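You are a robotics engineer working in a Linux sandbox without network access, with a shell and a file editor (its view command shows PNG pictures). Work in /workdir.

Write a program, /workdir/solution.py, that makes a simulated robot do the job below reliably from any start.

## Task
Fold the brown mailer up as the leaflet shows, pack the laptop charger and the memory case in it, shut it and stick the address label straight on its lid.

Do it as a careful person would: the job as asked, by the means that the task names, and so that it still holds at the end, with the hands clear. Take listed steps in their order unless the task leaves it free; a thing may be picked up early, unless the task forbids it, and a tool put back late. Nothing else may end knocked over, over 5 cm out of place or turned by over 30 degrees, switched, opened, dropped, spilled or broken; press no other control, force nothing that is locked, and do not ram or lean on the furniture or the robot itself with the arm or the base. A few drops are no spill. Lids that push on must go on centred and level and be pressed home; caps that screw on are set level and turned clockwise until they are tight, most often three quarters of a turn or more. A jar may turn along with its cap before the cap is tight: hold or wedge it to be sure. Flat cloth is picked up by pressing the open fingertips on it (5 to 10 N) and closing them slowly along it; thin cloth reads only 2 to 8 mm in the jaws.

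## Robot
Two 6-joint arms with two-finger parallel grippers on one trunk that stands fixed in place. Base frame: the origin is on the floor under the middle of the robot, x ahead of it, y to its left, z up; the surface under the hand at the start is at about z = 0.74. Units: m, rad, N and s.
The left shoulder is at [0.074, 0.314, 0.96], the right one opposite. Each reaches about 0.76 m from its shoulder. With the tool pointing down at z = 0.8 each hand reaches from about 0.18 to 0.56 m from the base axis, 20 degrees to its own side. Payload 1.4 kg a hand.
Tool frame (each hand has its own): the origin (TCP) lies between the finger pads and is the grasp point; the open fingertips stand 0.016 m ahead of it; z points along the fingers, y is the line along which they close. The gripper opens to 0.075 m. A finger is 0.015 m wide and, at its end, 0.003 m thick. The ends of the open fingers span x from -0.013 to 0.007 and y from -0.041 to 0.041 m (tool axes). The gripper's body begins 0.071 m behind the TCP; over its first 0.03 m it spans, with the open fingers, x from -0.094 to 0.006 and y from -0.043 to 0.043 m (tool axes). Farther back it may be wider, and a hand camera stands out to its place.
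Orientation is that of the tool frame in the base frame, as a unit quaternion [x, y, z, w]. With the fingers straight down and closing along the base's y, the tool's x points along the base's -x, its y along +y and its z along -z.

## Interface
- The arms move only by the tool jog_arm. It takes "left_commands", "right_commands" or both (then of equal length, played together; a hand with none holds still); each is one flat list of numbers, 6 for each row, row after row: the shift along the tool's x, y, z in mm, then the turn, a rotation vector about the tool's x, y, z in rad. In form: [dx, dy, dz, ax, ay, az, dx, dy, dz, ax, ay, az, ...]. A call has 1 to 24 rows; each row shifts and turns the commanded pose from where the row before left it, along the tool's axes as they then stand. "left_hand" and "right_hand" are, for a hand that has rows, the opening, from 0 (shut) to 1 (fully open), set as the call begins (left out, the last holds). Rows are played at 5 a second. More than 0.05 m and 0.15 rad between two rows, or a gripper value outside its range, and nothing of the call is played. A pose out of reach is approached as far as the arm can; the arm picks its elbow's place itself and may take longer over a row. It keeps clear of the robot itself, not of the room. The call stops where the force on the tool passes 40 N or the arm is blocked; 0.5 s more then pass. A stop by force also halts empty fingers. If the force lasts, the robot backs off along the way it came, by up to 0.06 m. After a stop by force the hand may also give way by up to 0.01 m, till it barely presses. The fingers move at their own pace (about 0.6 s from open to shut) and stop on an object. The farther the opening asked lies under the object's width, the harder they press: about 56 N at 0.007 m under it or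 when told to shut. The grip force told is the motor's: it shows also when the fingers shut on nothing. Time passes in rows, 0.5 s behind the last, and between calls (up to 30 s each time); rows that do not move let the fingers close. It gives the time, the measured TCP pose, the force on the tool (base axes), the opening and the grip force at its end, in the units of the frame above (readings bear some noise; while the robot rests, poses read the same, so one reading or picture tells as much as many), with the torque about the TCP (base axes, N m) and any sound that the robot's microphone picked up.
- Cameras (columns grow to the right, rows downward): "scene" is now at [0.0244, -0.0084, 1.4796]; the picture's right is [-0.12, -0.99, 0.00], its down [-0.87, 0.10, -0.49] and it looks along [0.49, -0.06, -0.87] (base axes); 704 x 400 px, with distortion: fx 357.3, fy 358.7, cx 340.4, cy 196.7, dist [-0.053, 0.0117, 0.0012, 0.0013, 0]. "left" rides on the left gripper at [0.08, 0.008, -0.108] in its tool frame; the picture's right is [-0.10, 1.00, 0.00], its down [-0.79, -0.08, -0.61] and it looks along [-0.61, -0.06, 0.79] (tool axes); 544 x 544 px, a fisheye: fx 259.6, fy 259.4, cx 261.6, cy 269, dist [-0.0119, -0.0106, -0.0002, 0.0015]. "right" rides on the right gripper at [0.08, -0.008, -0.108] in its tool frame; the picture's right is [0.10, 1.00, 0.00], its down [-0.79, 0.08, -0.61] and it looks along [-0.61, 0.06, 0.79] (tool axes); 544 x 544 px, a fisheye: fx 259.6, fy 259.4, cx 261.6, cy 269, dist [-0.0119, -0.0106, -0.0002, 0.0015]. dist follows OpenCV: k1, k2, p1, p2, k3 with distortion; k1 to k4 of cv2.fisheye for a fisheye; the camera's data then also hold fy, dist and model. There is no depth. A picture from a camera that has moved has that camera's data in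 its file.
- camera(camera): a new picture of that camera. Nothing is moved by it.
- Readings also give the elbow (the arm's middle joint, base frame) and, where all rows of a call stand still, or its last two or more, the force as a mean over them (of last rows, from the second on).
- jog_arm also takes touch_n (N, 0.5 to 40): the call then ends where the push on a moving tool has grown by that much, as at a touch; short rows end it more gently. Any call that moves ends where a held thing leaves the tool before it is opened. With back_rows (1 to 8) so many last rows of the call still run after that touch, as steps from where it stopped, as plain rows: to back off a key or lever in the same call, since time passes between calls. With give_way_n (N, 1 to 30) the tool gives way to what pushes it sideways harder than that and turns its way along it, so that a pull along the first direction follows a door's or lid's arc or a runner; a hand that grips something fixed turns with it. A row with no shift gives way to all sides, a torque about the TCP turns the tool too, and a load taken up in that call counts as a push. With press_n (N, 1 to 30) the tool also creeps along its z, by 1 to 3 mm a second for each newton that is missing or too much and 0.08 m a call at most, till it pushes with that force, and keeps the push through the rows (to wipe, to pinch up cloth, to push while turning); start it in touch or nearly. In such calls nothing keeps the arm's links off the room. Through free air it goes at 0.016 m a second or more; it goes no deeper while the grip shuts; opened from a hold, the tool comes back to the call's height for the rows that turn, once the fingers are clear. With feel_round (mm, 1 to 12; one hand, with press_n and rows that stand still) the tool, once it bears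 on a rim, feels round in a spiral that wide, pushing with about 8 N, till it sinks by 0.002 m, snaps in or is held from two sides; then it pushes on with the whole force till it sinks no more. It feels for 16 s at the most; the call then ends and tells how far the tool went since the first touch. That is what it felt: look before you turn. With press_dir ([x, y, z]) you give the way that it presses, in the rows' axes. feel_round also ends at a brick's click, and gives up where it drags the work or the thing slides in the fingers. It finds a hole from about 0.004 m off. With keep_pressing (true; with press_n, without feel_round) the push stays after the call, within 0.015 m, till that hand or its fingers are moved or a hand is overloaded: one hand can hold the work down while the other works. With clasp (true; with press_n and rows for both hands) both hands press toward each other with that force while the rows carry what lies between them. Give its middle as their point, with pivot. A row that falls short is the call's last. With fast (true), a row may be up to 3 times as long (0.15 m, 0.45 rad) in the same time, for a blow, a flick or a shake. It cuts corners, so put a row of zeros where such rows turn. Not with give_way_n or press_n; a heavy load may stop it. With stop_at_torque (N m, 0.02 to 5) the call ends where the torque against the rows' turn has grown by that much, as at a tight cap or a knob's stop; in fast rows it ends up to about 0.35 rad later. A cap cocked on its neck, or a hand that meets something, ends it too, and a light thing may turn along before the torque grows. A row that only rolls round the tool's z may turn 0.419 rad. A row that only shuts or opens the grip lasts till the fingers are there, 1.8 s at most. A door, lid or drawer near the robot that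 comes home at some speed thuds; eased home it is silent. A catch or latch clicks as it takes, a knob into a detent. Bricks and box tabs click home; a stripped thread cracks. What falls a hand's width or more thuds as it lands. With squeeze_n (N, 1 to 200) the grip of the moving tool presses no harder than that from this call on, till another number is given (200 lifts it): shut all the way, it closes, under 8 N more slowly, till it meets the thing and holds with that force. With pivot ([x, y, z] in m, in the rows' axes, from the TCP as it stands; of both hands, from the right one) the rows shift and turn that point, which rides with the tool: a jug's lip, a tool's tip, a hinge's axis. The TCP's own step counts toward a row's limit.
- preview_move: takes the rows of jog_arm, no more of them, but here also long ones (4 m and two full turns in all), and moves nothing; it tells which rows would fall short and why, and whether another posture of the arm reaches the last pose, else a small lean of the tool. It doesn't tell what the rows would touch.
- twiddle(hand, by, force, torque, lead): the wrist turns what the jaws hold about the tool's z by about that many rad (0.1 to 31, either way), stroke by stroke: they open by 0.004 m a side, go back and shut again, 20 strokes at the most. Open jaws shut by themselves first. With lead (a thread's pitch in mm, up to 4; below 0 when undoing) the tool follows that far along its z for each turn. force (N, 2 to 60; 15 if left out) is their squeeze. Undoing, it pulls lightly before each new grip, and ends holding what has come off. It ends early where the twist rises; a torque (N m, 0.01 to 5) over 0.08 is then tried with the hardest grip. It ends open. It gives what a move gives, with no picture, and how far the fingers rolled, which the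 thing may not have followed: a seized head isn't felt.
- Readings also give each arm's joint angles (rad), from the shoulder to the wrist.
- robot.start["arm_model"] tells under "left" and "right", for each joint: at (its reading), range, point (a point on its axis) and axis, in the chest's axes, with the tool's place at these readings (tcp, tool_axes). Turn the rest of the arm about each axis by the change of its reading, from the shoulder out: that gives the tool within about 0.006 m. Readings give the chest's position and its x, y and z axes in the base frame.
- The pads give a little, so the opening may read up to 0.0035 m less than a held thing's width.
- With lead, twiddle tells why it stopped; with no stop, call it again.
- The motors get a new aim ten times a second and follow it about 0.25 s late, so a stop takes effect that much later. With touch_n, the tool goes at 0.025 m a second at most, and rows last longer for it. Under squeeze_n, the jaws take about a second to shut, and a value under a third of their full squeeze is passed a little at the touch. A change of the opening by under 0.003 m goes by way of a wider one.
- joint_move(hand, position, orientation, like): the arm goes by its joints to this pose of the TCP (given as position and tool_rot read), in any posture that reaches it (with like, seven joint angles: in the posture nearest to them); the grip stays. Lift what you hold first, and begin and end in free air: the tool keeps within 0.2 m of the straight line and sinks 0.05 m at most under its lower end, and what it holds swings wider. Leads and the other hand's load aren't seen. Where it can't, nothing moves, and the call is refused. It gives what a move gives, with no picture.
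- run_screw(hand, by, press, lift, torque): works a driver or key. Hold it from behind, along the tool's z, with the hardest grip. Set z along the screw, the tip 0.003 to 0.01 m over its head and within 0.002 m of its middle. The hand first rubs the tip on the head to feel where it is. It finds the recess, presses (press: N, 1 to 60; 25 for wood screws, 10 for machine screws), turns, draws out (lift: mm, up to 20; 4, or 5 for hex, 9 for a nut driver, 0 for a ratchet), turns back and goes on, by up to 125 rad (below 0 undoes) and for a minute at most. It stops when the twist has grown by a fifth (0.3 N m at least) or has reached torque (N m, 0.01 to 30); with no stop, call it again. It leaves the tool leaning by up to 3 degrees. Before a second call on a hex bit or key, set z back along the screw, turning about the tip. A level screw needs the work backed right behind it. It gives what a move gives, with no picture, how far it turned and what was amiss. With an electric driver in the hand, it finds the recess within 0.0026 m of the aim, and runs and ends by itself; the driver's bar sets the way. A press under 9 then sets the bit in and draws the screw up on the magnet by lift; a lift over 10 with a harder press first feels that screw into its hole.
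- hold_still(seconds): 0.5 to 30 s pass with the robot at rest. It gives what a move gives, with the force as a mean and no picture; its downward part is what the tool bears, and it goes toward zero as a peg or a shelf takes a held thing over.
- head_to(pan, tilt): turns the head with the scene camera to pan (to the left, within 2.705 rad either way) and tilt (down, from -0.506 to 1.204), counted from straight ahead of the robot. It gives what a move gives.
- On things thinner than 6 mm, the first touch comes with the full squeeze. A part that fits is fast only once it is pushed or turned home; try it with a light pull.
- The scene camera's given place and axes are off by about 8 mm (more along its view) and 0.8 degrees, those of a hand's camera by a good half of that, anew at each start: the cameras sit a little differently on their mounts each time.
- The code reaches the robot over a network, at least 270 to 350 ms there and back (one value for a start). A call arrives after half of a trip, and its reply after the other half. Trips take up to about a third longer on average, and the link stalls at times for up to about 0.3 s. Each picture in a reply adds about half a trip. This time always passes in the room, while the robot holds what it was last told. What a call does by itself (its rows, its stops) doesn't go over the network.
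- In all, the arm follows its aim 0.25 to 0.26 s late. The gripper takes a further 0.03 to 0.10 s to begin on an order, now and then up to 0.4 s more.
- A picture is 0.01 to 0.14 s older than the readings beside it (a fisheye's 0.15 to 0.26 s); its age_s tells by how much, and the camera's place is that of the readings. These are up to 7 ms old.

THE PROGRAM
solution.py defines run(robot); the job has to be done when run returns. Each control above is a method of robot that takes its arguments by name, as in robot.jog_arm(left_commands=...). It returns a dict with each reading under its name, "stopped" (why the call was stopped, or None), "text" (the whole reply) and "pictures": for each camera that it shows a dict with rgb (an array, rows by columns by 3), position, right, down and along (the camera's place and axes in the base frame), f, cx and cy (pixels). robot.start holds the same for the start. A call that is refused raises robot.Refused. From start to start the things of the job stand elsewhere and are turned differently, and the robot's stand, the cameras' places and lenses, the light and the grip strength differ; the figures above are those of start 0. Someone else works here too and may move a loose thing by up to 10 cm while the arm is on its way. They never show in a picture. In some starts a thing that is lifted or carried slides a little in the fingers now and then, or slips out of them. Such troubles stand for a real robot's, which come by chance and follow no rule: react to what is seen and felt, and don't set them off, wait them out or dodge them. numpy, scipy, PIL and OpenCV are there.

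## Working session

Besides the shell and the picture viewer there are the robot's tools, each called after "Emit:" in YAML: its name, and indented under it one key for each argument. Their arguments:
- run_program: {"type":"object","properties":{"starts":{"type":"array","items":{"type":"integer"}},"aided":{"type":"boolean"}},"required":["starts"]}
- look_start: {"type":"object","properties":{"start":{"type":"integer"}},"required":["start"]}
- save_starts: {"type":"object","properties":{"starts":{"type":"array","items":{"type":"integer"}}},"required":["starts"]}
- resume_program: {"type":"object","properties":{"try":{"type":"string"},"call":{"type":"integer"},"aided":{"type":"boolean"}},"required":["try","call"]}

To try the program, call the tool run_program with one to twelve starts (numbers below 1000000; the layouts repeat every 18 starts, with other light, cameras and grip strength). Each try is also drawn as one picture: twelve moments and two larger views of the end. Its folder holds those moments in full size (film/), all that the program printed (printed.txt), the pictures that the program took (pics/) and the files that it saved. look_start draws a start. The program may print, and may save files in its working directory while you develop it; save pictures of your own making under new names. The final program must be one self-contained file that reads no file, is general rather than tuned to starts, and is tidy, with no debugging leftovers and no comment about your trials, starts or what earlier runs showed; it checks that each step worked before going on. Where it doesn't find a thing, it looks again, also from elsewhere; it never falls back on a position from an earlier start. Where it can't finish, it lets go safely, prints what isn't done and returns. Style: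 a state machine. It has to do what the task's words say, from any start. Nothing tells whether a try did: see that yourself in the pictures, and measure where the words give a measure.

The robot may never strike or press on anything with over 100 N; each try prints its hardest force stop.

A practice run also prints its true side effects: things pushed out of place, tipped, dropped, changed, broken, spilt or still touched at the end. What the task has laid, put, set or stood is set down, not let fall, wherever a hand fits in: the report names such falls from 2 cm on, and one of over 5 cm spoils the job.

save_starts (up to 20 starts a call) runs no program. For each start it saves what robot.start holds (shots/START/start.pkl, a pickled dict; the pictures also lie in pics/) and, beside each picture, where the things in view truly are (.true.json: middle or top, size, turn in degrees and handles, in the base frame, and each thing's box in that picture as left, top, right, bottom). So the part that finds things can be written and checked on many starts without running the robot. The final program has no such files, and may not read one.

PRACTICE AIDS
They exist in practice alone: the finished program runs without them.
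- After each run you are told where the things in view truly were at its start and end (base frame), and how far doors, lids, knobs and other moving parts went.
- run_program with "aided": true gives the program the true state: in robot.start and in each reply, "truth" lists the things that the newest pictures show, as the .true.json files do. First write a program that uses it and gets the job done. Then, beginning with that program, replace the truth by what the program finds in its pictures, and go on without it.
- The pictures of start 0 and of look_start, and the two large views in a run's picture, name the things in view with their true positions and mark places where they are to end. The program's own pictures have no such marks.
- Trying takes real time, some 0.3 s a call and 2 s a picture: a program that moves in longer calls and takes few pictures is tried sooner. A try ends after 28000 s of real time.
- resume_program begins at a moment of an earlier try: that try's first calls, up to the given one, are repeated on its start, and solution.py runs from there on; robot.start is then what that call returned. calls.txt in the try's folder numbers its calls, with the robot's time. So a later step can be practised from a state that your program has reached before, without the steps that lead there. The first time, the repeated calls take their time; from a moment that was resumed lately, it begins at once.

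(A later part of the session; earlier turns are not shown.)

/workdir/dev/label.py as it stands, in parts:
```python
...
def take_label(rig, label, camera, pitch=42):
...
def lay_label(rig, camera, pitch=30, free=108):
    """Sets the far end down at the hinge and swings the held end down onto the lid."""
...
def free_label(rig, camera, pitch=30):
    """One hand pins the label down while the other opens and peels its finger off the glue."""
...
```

View /workdir/tmp/a.png

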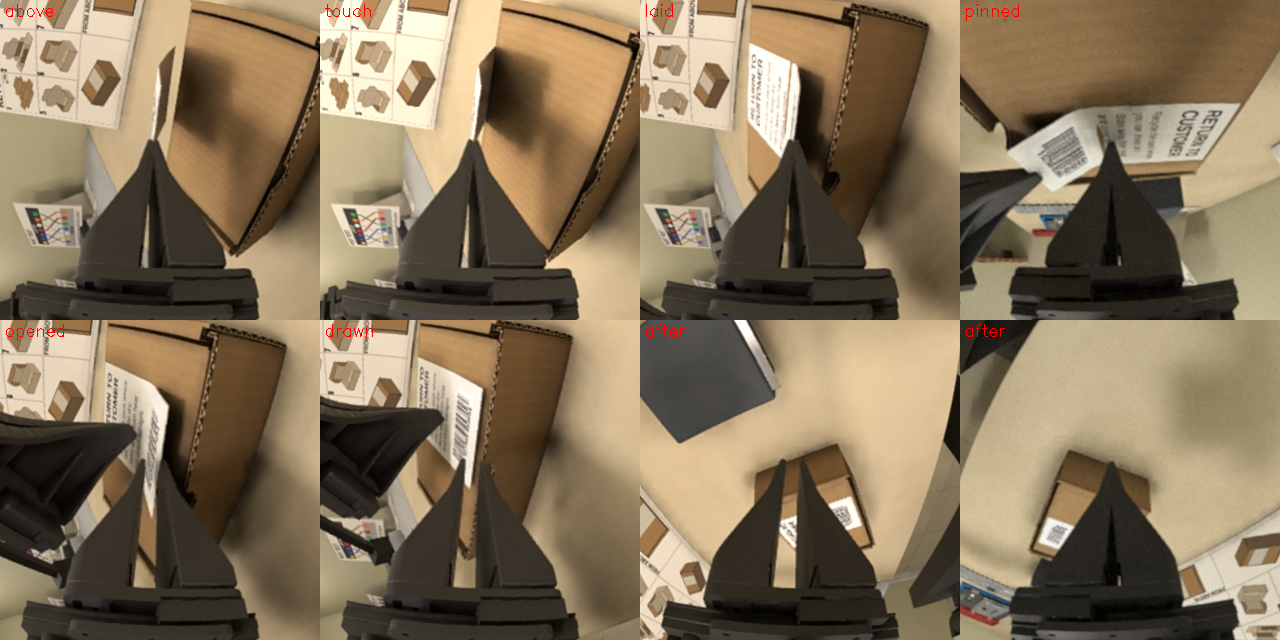

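```bash
cd /workdir
cat dev/base.py dev/blank.py dev/exp5.py build.sh
```

```text
import re

import numpy as np
import cv2
from scipy.optimize import least_squares
from scipy.spatial.transform import Rotation as Rot

HANDS = ("left", "right")
TABLE = 0.74


def unit(v):
    v = np.asarray(v, float)
    return v / np.linalg.norm(v)


def rotvec(v):
    return cv2.Rodrigues(np.asarray(v, float))[0]


def logrot(R):
    return Rot.from_matrix(R).as_rotvec()


def rx(deg):
    return rotvec([np.radians(deg), 0, 0])


def ry(deg):
    return rotvec([0, np.radians(deg), 0])


def rz(deg):
    return rotvec([0, 0, np.radians(deg)])


def frame(p=(0, 0, 0), R=None):
    T = np.eye(4)
    T[:3, 3] = p
    if R is not None:
        T[:3, :3] = R
    return T


def inv(T):
    return frame(-T[:3, :3].T @ T[:3, 3], T[:3, :3].T)


def apply(T, P):
    return np.asarray(P, float) @ T[:3, :3].T + T[:3, 3]


def twist(x):
    return frame(x[:3], rotvec(x[3:6]))


def hinge(point, axis, angle):
    R = rotvec(np.asarray(axis, float) * angle)
    return frame(point - R @ point, R)


def blend(A, B, s):
    turn = logrot(A[:3, :3].T @ B[:3, :3])
    return frame(A[:3, 3] + s * (B[:3, 3] - A[:3, 3]), A[:3, :3] @ rotvec(turn * s))


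DOWN = np.diag([-1.0, 1.0, -1.0])


def tool_pose(reply, hand):
    return frame(reply[hand + "_position"], Rot.from_quat(reply[hand + "_tool_rot"]).as_matrix())


class Picture:
    """A picture with its lens model and the camera's pose as the robot gives it."""

    def __init__(self, data):
        self.rgb = np.asarray(data["rgb"])
        self.fisheye = data.get("model") == "fisheye"
        self.f = np.array([data["f"], data.get("fy", data["f"])], float)
        self.c = np.array([data["cx"], data["cy"]], float)
        self.dist = np.asarray(data.get("dist", np.zeros(5)), float)
        axes = np.array([data["right"], data["down"], data["along"]], float).T
        self.pose = frame(data["position"], Rot.from_matrix(axes).as_matrix())

    def pixels(self, P):
        """Pixels of points given in the camera's frame."""
        x, y, z = P[..., 0], P[..., 1], P[..., 2]
        k = self.dist
        if self.fisheye:
            r = np.hypot(x, y) + 1e-12
            t = np.arctan2(r, z)
            t2 = np.minimum(t * t, 2.0)
            s = t * (1 + t2 * (k[0] + t2 * (k[1] + t2 * (k[2] + t2 * k[3])))) / r
            return np.stack([x * s, y * s], -1) * self.f + self.c
        z = np.maximum(z, 1e-3)
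        x, y = x / z, y / z
        r2 = np.minimum(x * x + y * y, 3.0)
        s = 1 + r2 * (k[0] + r2 * (k[1] + r2 * k[4]))
        u = x * s + 2 * k[2] * x * y + k[3] * (r2 + 2 * x * x)
        v = y * s + k[2] * (r2 + 2 * y * y) + 2 * k[3] * x * y
        return np.stack([u, v], -1) * self.f + self.c

    def project(self, P, pose=None):
        return self.pixels(apply(inv(self.pose if pose is None else pose), P))

    def rays(self, uv):
        """Unit rays, in the camera's frame, through the pixels."""
        uv = np.asarray(uv, float).reshape(-1, 1, 2)
        K = np.array([[self.f[0], 0, self.c[0]], [0, self.f[1], self.c[1]], [0, 0, 1]])
        if self.fisheye:
            xy = cv2.fisheye.undistortPoints(uv, K, self.dist[:4])
        else:
            xy = cv2.undistortPoints(uv, K, self.dist)
        d = np.c_[xy.reshape(-1, 2), np.ones(len(uv))]
        return d / np.linalg.norm(d, axis=1, keepdims=True)

    def on_level(self, uv, z, pose=None):
        pose = self.pose if pose is None else pose
        d = self.rays(uv) @ pose[:3, :3].T
        return pose[:3, 3] + d * ((z - pose[2, 3]) / d[:, 2])[:, None]

    def inside(self, uv, margin=4):
        h, w = self.rgb.shape[:2]
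        ok = (uv[..., 0] > margin) & (uv[..., 0] < w - margin) & (uv[..., 1] > margin) & (uv[..., 1] < h - margin)
        if self.fisheye:
            ok &= np.linalg.norm(uv - self.c, axis=-1) < 272 - margin
        return ok

    def top_view(self, plane, xs, ys, pose=None):
        """The picture redrawn on a plane: rows follow ys, columns xs. Also gives where it is valid."""
        X, Y = np.meshgrid(xs, ys)
        uv = self.project(apply(plane, np.stack([X, Y, 0 * X], -1)), pose).astype(np.float32)
        return cv2.remap(self.rgb, uv[..., 0], uv[..., 1], cv2.INTER_LINEAR), self.inside(uv)


class Chain:
    """Kinematics of one arm, from the robot's own arm model."""

    def __init__(self, start, hand):
        model = start["arm_model"][hand]
        chest = frame(start["chest position"], np.array(start["chest axes"], float).T)
        self.used = [i for i, a in enumerate(model["axis"]) if np.any(a)]
        self.at = np.array(model["at"])[self.used]
        self.range = np.array(model["range"])[self.used]
        self.points = apply(chest, np.array(model["point"])[self.used])
        self.axes = np.array([chest[:3, :3] @ unit(model["axis"][i]) for i in self.used])
        self.tool = chest @ frame(model["tcp"], Rot.from_matrix(np.array(model["tool_axes"]).T).as_matrix())

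    def forward(self, q):
        """The tool's pose, and each joint's point and axis."""
        T = np.eye(4)
        points, axes = [], []
        for p, a, d in zip(self.points, self.axes, q - self.at):
            points.append(apply(T, p))
            axes.append(T[:3, :3] @ a)
            T = T @ hinge(p, a, d)
        return T @ self.tool, np.array(points), np.array(axes)

    def inverse(self, goal, q, limits=None):
        """Joint angles near q that come closest to the pose, and how far (m) it is missed."""
        low, high = (self.range if limits is None else limits).T
        q = np.clip(q, low, high)
        for _ in range(40):
            T, points, axes = self.forward(q)
            e = np.r_[goal[:3, 3] - T[:3, 3], 0.05 * logrot(goal[:3, :3] @ T[:3, :3].T)]
            J = np.c_[np.cross(axes, T[:3, 3] - points), 0.05 * axes].T
            dq = np.linalg.solve(J.T @ J + 1e-6 * np.eye(6), J.T @ e)
            blocked = ((q <= low) & (dq < 0)) | ((q >= high) & (dq > 0))
            if blocked.any():
                J[:, blocked] = 0
                dq = np.linalg.solve(J.T @ J + 1e-6 * np.eye(6), J.T @ e)
            if np.abs(dq).max() < 2e-5:
                break
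            q = np.clip(q + dq / max(1, np.abs(dq).max() / 0.3), low, high)
        return q, float(np.linalg.norm(e))


# ---------------------------------------------------------------- the mailer
# Box frame: origin on the table under the middle of the base, x to the right, y to the lid.
CARD = 0.0028
RIM = [(0, 302), (66, 302), (78, 297), (83, 285), (83, 245), (87.3, 244), (87.3, 237), (142, 221), (142, 178),
       (132, 162), (120, 146), (108, 134), (97, 128), (90, 126), (95, 123), (128, 121), (153, 107), (153, 66),
       (161, 63), (161, 59), (230, 56.6), (230, -56.6), (161, -59), (161, -63), (153, -66), (153, -107),
       (128, -121), (95, -124.5), (11, -124.5), (8, -116), (0, -113.5)]
OUTLINE = np.array(RIM + [(-x, y) for x, y in RIM[-2:0:-1]]) / 1000
CREASES = [((-90, 61.5), (90, 61.5)), ((-90, -61.5), (90, -61.5)), ((-85, 124.3), (85, 124.3)),
           ((-80, 244), (80, 244))]
SLOTS = []
for _s in (-1, 1):
    CREASES += [((_s * 95, 68), (_s * 95, 120)), ((_s * 95, -68), (_s * 95, -120)),
                ((_s * 87.3, 132), (_s * 87.3, 232)), ((_s * 164.7, -55), (_s * 164.7, 55))]
    SLOTS += [((_s * 91.7, 22), (_s * 91.7, 43)), ((_s * 91.7, -43), (_s * 91.7, -22))]
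EDGE, CREASE, SLOT = range(3)


def dots(a, b, step):
    """Points along a line in the plane, and the line's left-hand normal."""
    a, b = np.asarray(a, float), np.asarray(b, float)
    n = int(np.linalg.norm(b - a) / step)
    t = (np.arange(n)[:, None] + 0.5) / max(n, 1)
    d = unit(b - a)
    return a + t * (b - a), np.tile([-d[1], d[0]], (n, 1))


def blank_marks():
    """Points, normals and kinds of all that marks the flat blank."""
    lines = [(a, b, EDGE) for a, b in zip(OUTLINE, np.roll(OUTLINE, -1, 0))]
    lines += [(np.array(a) / 1000, np.array(b) / 1000, kind)
              for group, kind in ((CREASES, CREASE), (SLOTS, SLOT)) for a, b in group]
    P, N, K = [], [], []
    for a, b, kind in lines:
        p, n = dots(a, b, 0.006)
        P += list(p)
        N += list(n)
        K += [kind] * len(p)
    return np.c_[P, np.full(len(P), CARD)], np.c_[N, np.zeros(len(N))], np.array(K)


def sample(image, uv):
    uv = uv.astype(np.float32)
    return cv2.remap(image, uv[..., 0], uv[..., 1], cv2.INTER_LINEAR)


def channels(rgb):
    """Brownness and brightness (both logarithmic), and where the picture is too dark to be card or table."""
    smooth = cv2.GaussianBlur(rgb.astype(np.float32), (0, 0), 0.8) + 4
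    logs = np.log(smooth)
    dark = (smooth[..., 0] < 0.45 * np.percentile(smooth[..., 0], 85)).astype(np.uint8)
    dark = cv2.dilate(cv2.morphologyEx(dark, cv2.MORPH_OPEN, np.ones((5, 5))), np.ones((7, 7)))
    return logs[..., 0] - 0.5 * (logs[..., 1] + logs[..., 2]), logs.mean(2), dark.astype(np.float32)


def peak(score):
    """Place (between samples) and height of each row's maximum; nothing where it lies at the row's end."""
    j = score.argmax(1)
    inner = (j > 0) & (j < score.shape[1] - 1)
    j = np.clip(j, 1, score.shape[1] - 2)
    a, b, c = (score[np.arange(len(j)), j + k] for k in (-1, 0, 1))
    return j + np.clip(0.5 * (a - c) / np.minimum(a - 2 * b + c, -1e-9), -1, 1), b * inner


def robust_fit(residual, n, prior, floor, rounds=6):
    """Gauss-Newton with Cauchy weights. Gives the parameters, their information matrix and the residuals."""
    x = np.zeros(n)
    for _ in range(rounds):
        r = residual(x)
        J = np.array([(residual(x + 1e-5 * e) - r) / 1e-5 for e in np.eye(n)]).T
        sigma = max(floor, 1.3 * np.median(np.abs(r)))
        w = 1 / (sigma ** 2 + r ** 2)
        H = J.T @ (J * w[:, None])
        x = x - np.linalg.solve(H + np.diag(prior), J.T @ (w * r) + prior * x)
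    return x, H, residual(x)


def fit_blank(picture, camera, reaches=(0.03, 0.025, 0.018, 0.012, 0.008, 0.005, 0.004, 0.003)):
    """Refines the camera's pose in the box frame on the flat blank. Gives it, its information and the share seen."""
    P0, N, K = blank_marks()
    brown, bright, dark = channels(picture.rgb)
    for reach in reaches:
        P = P0.copy()
        P[(K == EDGE) & (((camera[:3, 3] - P) * N).sum(1) > 0), 2] = 0.0005
        s = np.arange(-reach - 0.003, reach + 0.0031, 0.0005)
        uv = picture.project(P[:, None] + s[:, None] * N[:, None], camera)
        clear = picture.inside(uv, 6) & (sample(dark, uv) < 0.01)
        c, b = sample(brown, uv), sample(bright, uv)
        scores = [c[:, 3:-9] - c[:, 9:-3], (b[:, :-12] + b[:, 12:]) / 2 - b[:, 6:-6],
                  (c[:, :-12] + c[:, 12:]) / 2 - c[:, 6:-6]]
        score = np.choose(K[:, None], scores) * (clear[:, :-12] & clear[:, 12:])
        at, height = peak(cv2.GaussianBlur(score, (5, 1), 1))
        shown = clear[:, len(s) // 2]
        use = (height > 0.02) & shown & ((K == EDGE) | (reach < 0.01))
        if use.sum() < 30:
            return camera, np.zeros((6, 6)), 0.0
        A, n = P[use], N[use]
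        seen = picture.project(A + (s[6] + 0.0005 * at[use, None]) * n, camera)
        t = picture.project(A + 1e-3 * np.cross(n, [0, 0, 1]), camera) - picture.project(A, camera)
        across = np.c_[-t[:, 1], t[:, 0]] / np.linalg.norm(t, axis=1)[:, None]
        x, H, r = robust_fit(lambda x: ((picture.project(A, camera @ twist(x)) - seen) * across).sum(1),
                             6, np.array([3e4] * 3 + [3e2] * 3), 0.5, 4)
        camera = camera @ twist(x)
    return camera, H, float((np.abs(r) < 1.0).sum() / max(shown.sum(), 150))


def find_blank(picture):
    """The blank's pose on the table, from a picture that shows it whole, and how well it matched."""
    step = 0.004
    xs, ys = np.arange(0.0, 0.8, step), np.arange(-0.5, 0.5, step)
    view, valid = picture.top_view(frame([0, 0, TABLE]), xs, ys)
    brown, _, dark = channels(view)
    valid = valid & (dark == 0)
    brown = cv2.GaussianBlur(brown, (0, 0), 1.0)
    grad = [np.clip(cv2.Sobel(brown, cv2.CV_32F, *d) * valid, -0.25, 0.25).astype(np.float32)
            for d in ((1, 0), (0, 1))]
    best = (-np.inf, None)
    for yaw in range(-180, 180, 3):
        shape = np.zeros((181, 181), np.uint8)
        cv2.fillPoly(shape, [np.round((OUTLINE @ rz(yaw)[:2, :2].T / step + 90) * 16).astype(np.int32)], 255, shift=4)
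        shape = cv2.GaussianBlur(shape.astype(np.float32) / 255, (0, 0), 1.0)
        score = sum(cv2.filter2D(g, -1, cv2.Sobel(shape, cv2.CV_32F, *d), borderType=cv2.BORDER_CONSTANT)
                    for g, d in zip(grad, ((1, 0), (0, 1))))
        row, col = np.unravel_index(score.argmax(), score.shape)
        if score[row, col] > best[0]:
            best = (score[row, col], frame([xs[col], ys[row], TABLE], rz(yaw)))
    return best[1], best[0]
RESUME = None
def go(rig):
    park(rig); rig.note(rig.robot.head_to(pan=0, tilt=1.0))
    t = {x['name']: x for x in rig.robot.start['truth']}['brown mailer']
    goal = frame([0.36, 0.04 if t['centre'][1] > -0.05 else -0.08, TABLE], rz(-90))
    for k in range(3):
        shot(rig, 'scene', 'flat')
        rig.box, share = see_blank(rig); D = inv(goal) @ rig.box; show(rig, f'seen {share:.2f} {D[:2,3]*1000} {np.degrees(logrot(D[:3,:3]))[2]:.1f}')
        if np.abs(D[:2,3]).max() < 0.012 and abs(logrot(D[:3,:3])[2]) < 0.06: break
        drag(rig, goal); park(rig)
    calibrate_hands(rig); show(rig); mark(rig, 'cal')
cd /workdir/dev; cat base.py blank.py arm.py rig.py place.py $(ls fold.py see.py pack.py lid.py label.py 2>/dev/null) dbg.py "$@" > ../solution.py; python3 -m py_compile ../solution.py
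```

```bash
cd /workdir; wc -l dev/*.py; cat build.sh; cat dev/base.py dev/blank.py
```

```text
  119 dev/arm.py
  176 dev/base.py
  129 dev/blank.py
   82 dev/dbg.py
   56 dev/exp1.py
   33 dev/exp2.py
   32 dev/exp3.py
   17 dev/exp4.py
   11 dev/exp5.py
    9 dev/exp6.py
   12 dev/exp7.py
    7 dev/exp8.py
  228 dev/fold.py
   80 dev/label.py
  155 dev/lid.py
   63 dev/pack.py
   66 dev/place.py
  123 dev/rig.py
 1398 total
cd /workdir/dev; cat base.py blank.py arm.py rig.py place.py $(ls fold.py see.py pack.py lid.py label.py 2>/dev/null) dbg.py "$@" > ../solution.py; python3 -m py_compile ../solution.py
import re

import numpy as np
import cv2
from scipy.optimize import least_squares
from scipy.spatial.transform import Rotation as Rot

HANDS = ("left", "right")
TABLE = 0.74


def unit(v):
    v = np.asarray(v, float)
    return v / np.linalg.norm(v)


def rotvec(v):
    return cv2.Rodrigues(np.asarray(v, float))[0]


def logrot(R):
    return Rot.from_matrix(R).as_rotvec()


def rx(deg):
    return rotvec([np.radians(deg), 0, 0])


def ry(deg):
    return rotvec([0, np.radians(deg), 0])


def rz(deg):
    return rotvec([0, 0, np.radians(deg)])


def frame(p=(0, 0, 0), R=None):
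    T = np.eye(4)
    T[:3, 3] = p
    if R is not None:
        T[:3, :3] = R
    return T


def inv(T):
    return frame(-T[:3, :3].T @ T[:3, 3], T[:3, :3].T)


def apply(T, P):
    return np.asarray(P, float) @ T[:3, :3].T + T[:3, 3]


def twist(x):
    return frame(x[:3], rotvec(x[3:6]))


def hinge(point, axis, angle):
    R = rotvec(np.asarray(axis, float) * angle)
    return frame(point - R @ point, R)


def blend(A, B, s):
    turn = logrot(A[:3, :3].T @ B[:3, :3])
    return frame(A[:3, 3] + s * (B[:3, 3] - A[:3, 3]), A[:3, :3] @ rotvec(turn * s))


DOWN = np.diag([-1.0, 1.0, -1.0])


def tool_pose(reply, hand):
    return frame(reply[hand + "_position"], Rot.from_quat(reply[hand + "_tool_rot"]).as_matrix())


class Picture:
    """A picture with its lens model and the camera's pose as the robot gives it."""

    def __init__(self, data):
        self.rgb = np.asarray(data["rgb"])
        self.fisheye = data.get("model") == "fisheye"
        self.f = np.array([data["f"], data.get("fy", data["f"])], float)
        self.c = np.array([data["cx"], data["cy"]], float)
        self.dist = np.asarray(data.get("dist", np.zeros(5)), float)
        axes = np.array([data["right"], data["down"], data["along"]], float).T
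        self.pose = frame(data["position"], Rot.from_matrix(axes).as_matrix())

    def pixels(self, P):
        """Pixels of points given in the camera's frame."""
        x, y, z = P[..., 0], P[..., 1], P[..., 2]
        k = self.dist
        if self.fisheye:
            r = np.hypot(x, y) + 1e-12
            t = np.arctan2(r, z)
            t2 = np.minimum(t * t, 2.0)
            s = t * (1 + t2 * (k[0] + t2 * (k[1] + t2 * (k[2] + t2 * k[3])))) / r
            return np.stack([x * s, y * s], -1) * self.f + self.c
        z = np.maximum(z, 1e-3)
        x, y = x / z, y / z
        r2 = np.minimum(x * x + y * y, 3.0)
        s = 1 + r2 * (k[0] + r2 * (k[1] + r2 * k[4]))
        u = x * s + 2 * k[2] * x * y + k[3] * (r2 + 2 * x * x)
        v = y * s + k[2] * (r2 + 2 * y * y) + 2 * k[3] * x * y
        return np.stack([u, v], -1) * self.f + self.c

    def project(self, P, pose=None):
        return self.pixels(apply(inv(self.pose if pose is None else pose), P))

    def rays(self, uv):
        """Unit rays, in the camera's frame, through the pixels."""
        uv = np.asarray(uv, float).reshape(-1, 1, 2)
        K = np.array([[self.f[0], 0, self.c[0]], [0, self.f[1], self.c[1]], [0, 0, 1]])
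        if self.fisheye:
            xy = cv2.fisheye.undistortPoints(uv, K, self.dist[:4])
        else:
            xy = cv2.undistortPoints(uv, K, self.dist)
        d = np.c_[xy.reshape(-1, 2), np.ones(len(uv))]
        return d / np.linalg.norm(d, axis=1, keepdims=True)

    def on_level(self, uv, z, pose=None):
        pose = self.pose if pose is None else pose
        d = self.rays(uv) @ pose[:3, :3].T
        return pose[:3, 3] + d * ((z - pose[2, 3]) / d[:, 2])[:, None]

    def inside(self, uv, margin=4):
        h, w = self.rgb.shape[:2]
        ok = (uv[..., 0] > margin) & (uv[..., 0] < w - margin) & (uv[..., 1] > margin) & (uv[..., 1] < h - margin)
        if self.fisheye:
            ok &= np.linalg.norm(uv - self.c, axis=-1) < 272 - margin
        return ok

    def top_view(self, plane, xs, ys, pose=None):
        """The picture redrawn on a plane: rows follow ys, columns xs. Also gives where it is valid."""
        X, Y = np.meshgrid(xs, ys)
        uv = self.project(apply(plane, np.stack([X, Y, 0 * X], -1)), pose).astype(np.float32)
        return cv2.remap(self.rgb, uv[..., 0], uv[..., 1], cv2.INTER_LINEAR), self.inside(uv)


class Chain:
    """Kinematics of one arm, from the robot's own arm model."""

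    def __init__(self, start, hand):
        model = start["arm_model"][hand]
        chest = frame(start["chest position"], np.array(start["chest axes"], float).T)
        self.used = [i for i, a in enumerate(model["axis"]) if np.any(a)]
        self.at = np.array(model["at"])[self.used]
        self.range = np.array(model["range"])[self.used]
        self.points = apply(chest, np.array(model["point"])[self.used])
        self.axes = np.array([chest[:3, :3] @ unit(model["axis"][i]) for i in self.used])
        self.tool = chest @ frame(model["tcp"], Rot.from_matrix(np.array(model["tool_axes"]).T).as_matrix())

    def forward(self, q):
        """The tool's pose, and each joint's point and axis."""
        T = np.eye(4)
        points, axes = [], []
        for p, a, d in zip(self.points, self.axes, q - self.at):
            points.append(apply(T, p))
            axes.append(T[:3, :3] @ a)
            T = T @ hinge(p, a, d)
        return T @ self.tool, np.array(points), np.array(axes)

    def inverse(self, goal, q, limits=None):
        """Joint angles near q that come closest to the pose, and how far (m) it is missed."""
        low, high = (self.range if limits is None else limits).T
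        q = np.clip(q, low, high)
        for _ in range(40):
            T, points, axes = self.forward(q)
            e = np.r_[goal[:3, 3] - T[:3, 3], 0.05 * logrot(goal[:3, :3] @ T[:3, :3].T)]
            J = np.c_[np.cross(axes, T[:3, 3] - points), 0.05 * axes].T
            dq = np.linalg.solve(J.T @ J + 1e-6 * np.eye(6), J.T @ e)
            blocked = ((q <= low) & (dq < 0)) | ((q >= high) & (dq > 0))
            if blocked.any():
                J[:, blocked] = 0
                dq = np.linalg.solve(J.T @ J + 1e-6 * np.eye(6), J.T @ e)
            if np.abs(dq).max() < 2e-5:
                break
            q = np.clip(q + dq / max(1, np.abs(dq).max() / 0.3), low, high)
        return q, float(np.linalg.norm(e))


# ---------------------------------------------------------------- the mailer
# Box frame: origin on the table under the middle of the base, x to the right, y to the lid.
CARD = 0.0028
RIM = [(0, 302), (66, 302), (78, 297), (83, 285), (83, 245), (87.3, 244), (87.3, 237), (142, 221), (142, 178),
       (132, 162), (120, 146), (108, 134), (97, 128), (90, 126), (95, 123), (128, 121), (153, 107), (153, 66),
       (161, 63), (161, 59), (230, 56.6), (230, -56.6), (161, -59), (161, -63), (153, -66), (153, -107),
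       (128, -121), (95, -124.5), (11, -124.5), (8, -116), (0, -113.5)]
OUTLINE = np.array(RIM + [(-x, y) for x, y in RIM[-2:0:-1]]) / 1000
CREASES = [((-90, 61.5), (90, 61.5)), ((-90, -61.5), (90, -61.5)), ((-85, 124.3), (85, 124.3)),
           ((-80, 244), (80, 244))]
SLOTS = []
for _s in (-1, 1):
    CREASES += [((_s * 95, 68), (_s * 95, 120)), ((_s * 95, -68), (_s * 95, -120)),
                ((_s * 87.3, 132), (_s * 87.3, 232)), ((_s * 164.7, -55), (_s * 164.7, 55))]
    SLOTS += [((_s * 91.7, 22), (_s * 91.7, 43)), ((_s * 91.7, -43), (_s * 91.7, -22))]
EDGE, CREASE, SLOT = range(3)


def dots(a, b, step):
    """Points along a line in the plane, and the line's left-hand normal."""
    a, b = np.asarray(a, float), np.asarray(b, float)
    n = int(np.linalg.norm(b - a) / step)
    t = (np.arange(n)[:, None] + 0.5) / max(n, 1)
    d = unit(b - a)
    return a + t * (b - a), np.tile([-d[1], d[0]], (n, 1))


def blank_marks():
    """Points, normals and kinds of all that marks the flat blank."""
    lines = [(a, b, EDGE) for a, b in zip(OUTLINE, np.roll(OUTLINE, -1, 0))]
    lines += [(np.array(a) / 1000, np.array(b) / 1000, kind)
              for group, kind in ((CREASES, CREASE), (SLOTS, SLOT)) for a, b in group]
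    P, N, K = [], [], []
    for a, b, kind in lines:
        p, n = dots(a, b, 0.006)
        P += list(p)
        N += list(n)
        K += [kind] * len(p)
    return np.c_[P, np.full(len(P), CARD)], np.c_[N, np.zeros(len(N))], np.array(K)


def sample(image, uv):
    uv = uv.astype(np.float32)
    return cv2.remap(image, uv[..., 0], uv[..., 1], cv2.INTER_LINEAR)


def channels(rgb):
    """Brownness and brightness (both logarithmic), and where the picture is too dark to be card or table."""
    smooth = cv2.GaussianBlur(rgb.astype(np.float32), (0, 0), 0.8) + 4
    logs = np.log(smooth)
    dark = (smooth[..., 0] < 0.45 * np.percentile(smooth[..., 0], 85)).astype(np.uint8)
    dark = cv2.dilate(cv2.morphologyEx(dark, cv2.MORPH_OPEN, np.ones((5, 5))), np.ones((7, 7)))
    return logs[..., 0] - 0.5 * (logs[..., 1] + logs[..., 2]), logs.mean(2), dark.astype(np.float32)


def peak(score):
    """Place (between samples) and height of each row's maximum; nothing where it lies at the row's end."""
    j = score.argmax(1)
    inner = (j > 0) & (j < score.shape[1] - 1)
    j = np.clip(j, 1, score.shape[1] - 2)
    a, b, c = (score[np.arange(len(j)), j + k] for k in (-1, 0, 1))
    return j + np.clip(0.5 * (a - c) / np.minimum(a - 2 * b + c, -1e-9), -1, 1), b * inner


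def robust_fit(residual, n, prior, floor, rounds=6):
    """Gauss-Newton with Cauchy weights. Gives the parameters, their information matrix and the residuals."""
    x = np.zeros(n)
    for _ in range(rounds):
        r = residual(x)
        J = np.array([(residual(x + 1e-5 * e) - r) / 1e-5 for e in np.eye(n)]).T
        sigma = max(floor, 1.3 * np.median(np.abs(r)))
        w = 1 / (sigma ** 2 + r ** 2)
        H = J.T @ (J * w[:, None])
        x = x - np.linalg.solve(H + np.diag(prior), J.T @ (w * r) + prior * x)
    return x, H, residual(x)


def fit_blank(picture, camera, reaches=(0.03, 0.025, 0.018, 0.012, 0.008, 0.005, 0.004, 0.003)):
    """Refines the camera's pose in the box frame on the flat blank. Gives it, its information and the share seen."""
    P0, N, K = blank_marks()
    brown, bright, dark = channels(picture.rgb)
    for reach in reaches:
        P = P0.copy()
        P[(K == EDGE) & (((camera[:3, 3] - P) * N).sum(1) > 0), 2] = 0.0005
        s = np.arange(-reach - 0.003, reach + 0.0031, 0.0005)
        uv = picture.project(P[:, None] + s[:, None] * N[:, None], camera)
        clear = picture.inside(uv, 6) & (sample(dark, uv) < 0.01)
        c, b = sample(brown, uv), sample(bright, uv)
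        scores = [c[:, 3:-9] - c[:, 9:-3], (b[:, :-12] + b[:, 12:]) / 2 - b[:, 6:-6],
                  (c[:, :-12] + c[:, 12:]) / 2 - c[:, 6:-6]]
        score = np.choose(K[:, None], scores) * (clear[:, :-12] & clear[:, 12:])
        at, height = peak(cv2.GaussianBlur(score, (5, 1), 1))
        shown = clear[:, len(s) // 2]
        use = (height > 0.02) & shown & ((K == EDGE) | (reach < 0.01))
        if use.sum() < 30:
            return camera, np.zeros((6, 6)), 0.0
        A, n = P[use], N[use]
        seen = picture.project(A + (s[6] + 0.0005 * at[use, None]) * n, camera)
        t = picture.project(A + 1e-3 * np.cross(n, [0, 0, 1]), camera) - picture.project(A, camera)
        across = np.c_[-t[:, 1], t[:, 0]] / np.linalg.norm(t, axis=1)[:, None]
        x, H, r = robust_fit(lambda x: ((picture.project(A, camera @ twist(x)) - seen) * across).sum(1),
                             6, np.array([3e4] * 3 + [3e2] * 3), 0.5, 4)
        camera = camera @ twist(x)
    return camera, H, float((np.abs(r) < 1.0).sum() / max(shown.sum(), 150))


def find_blank(picture):
    """The blank's pose on the table, from a picture that shows it whole, and how well it matched."""
    step = 0.004
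    xs, ys = np.arange(0.0, 0.8, step), np.arange(-0.5, 0.5, step)
    view, valid = picture.top_view(frame([0, 0, TABLE]), xs, ys)
    brown, _, dark = channels(view)
    valid = valid & (dark == 0)
    brown = cv2.GaussianBlur(brown, (0, 0), 1.0)
    grad = [np.clip(cv2.Sobel(brown, cv2.CV_32F, *d) * valid, -0.25, 0.25).astype(np.float32)
            for d in ((1, 0), (0, 1))]
    best = (-np.inf, None)
    for yaw in range(-180, 180, 3):
        shape = np.zeros((181, 181), np.uint8)
        cv2.fillPoly(shape, [np.round((OUTLINE @ rz(yaw)[:2, :2].T / step + 90) * 16).astype(np.int32)], 255, shift=4)
        shape = cv2.GaussianBlur(shape.astype(np.float32) / 255, (0, 0), 1.0)
        score = sum(cv2.filter2D(g, -1, cv2.Sobel(shape, cv2.CV_32F, *d), borderType=cv2.BORDER_CONSTANT)
                    for g, d in zip(grad, ((1, 0), (0, 1))))
        row, col = np.unravel_index(score.argmax(), score.shape)
        if score[row, col] > best[0]:
            best = (score[row, col], frame([xs[col], ys[row], TABLE], rz(yaw)))
    return best[1], best[0]
```

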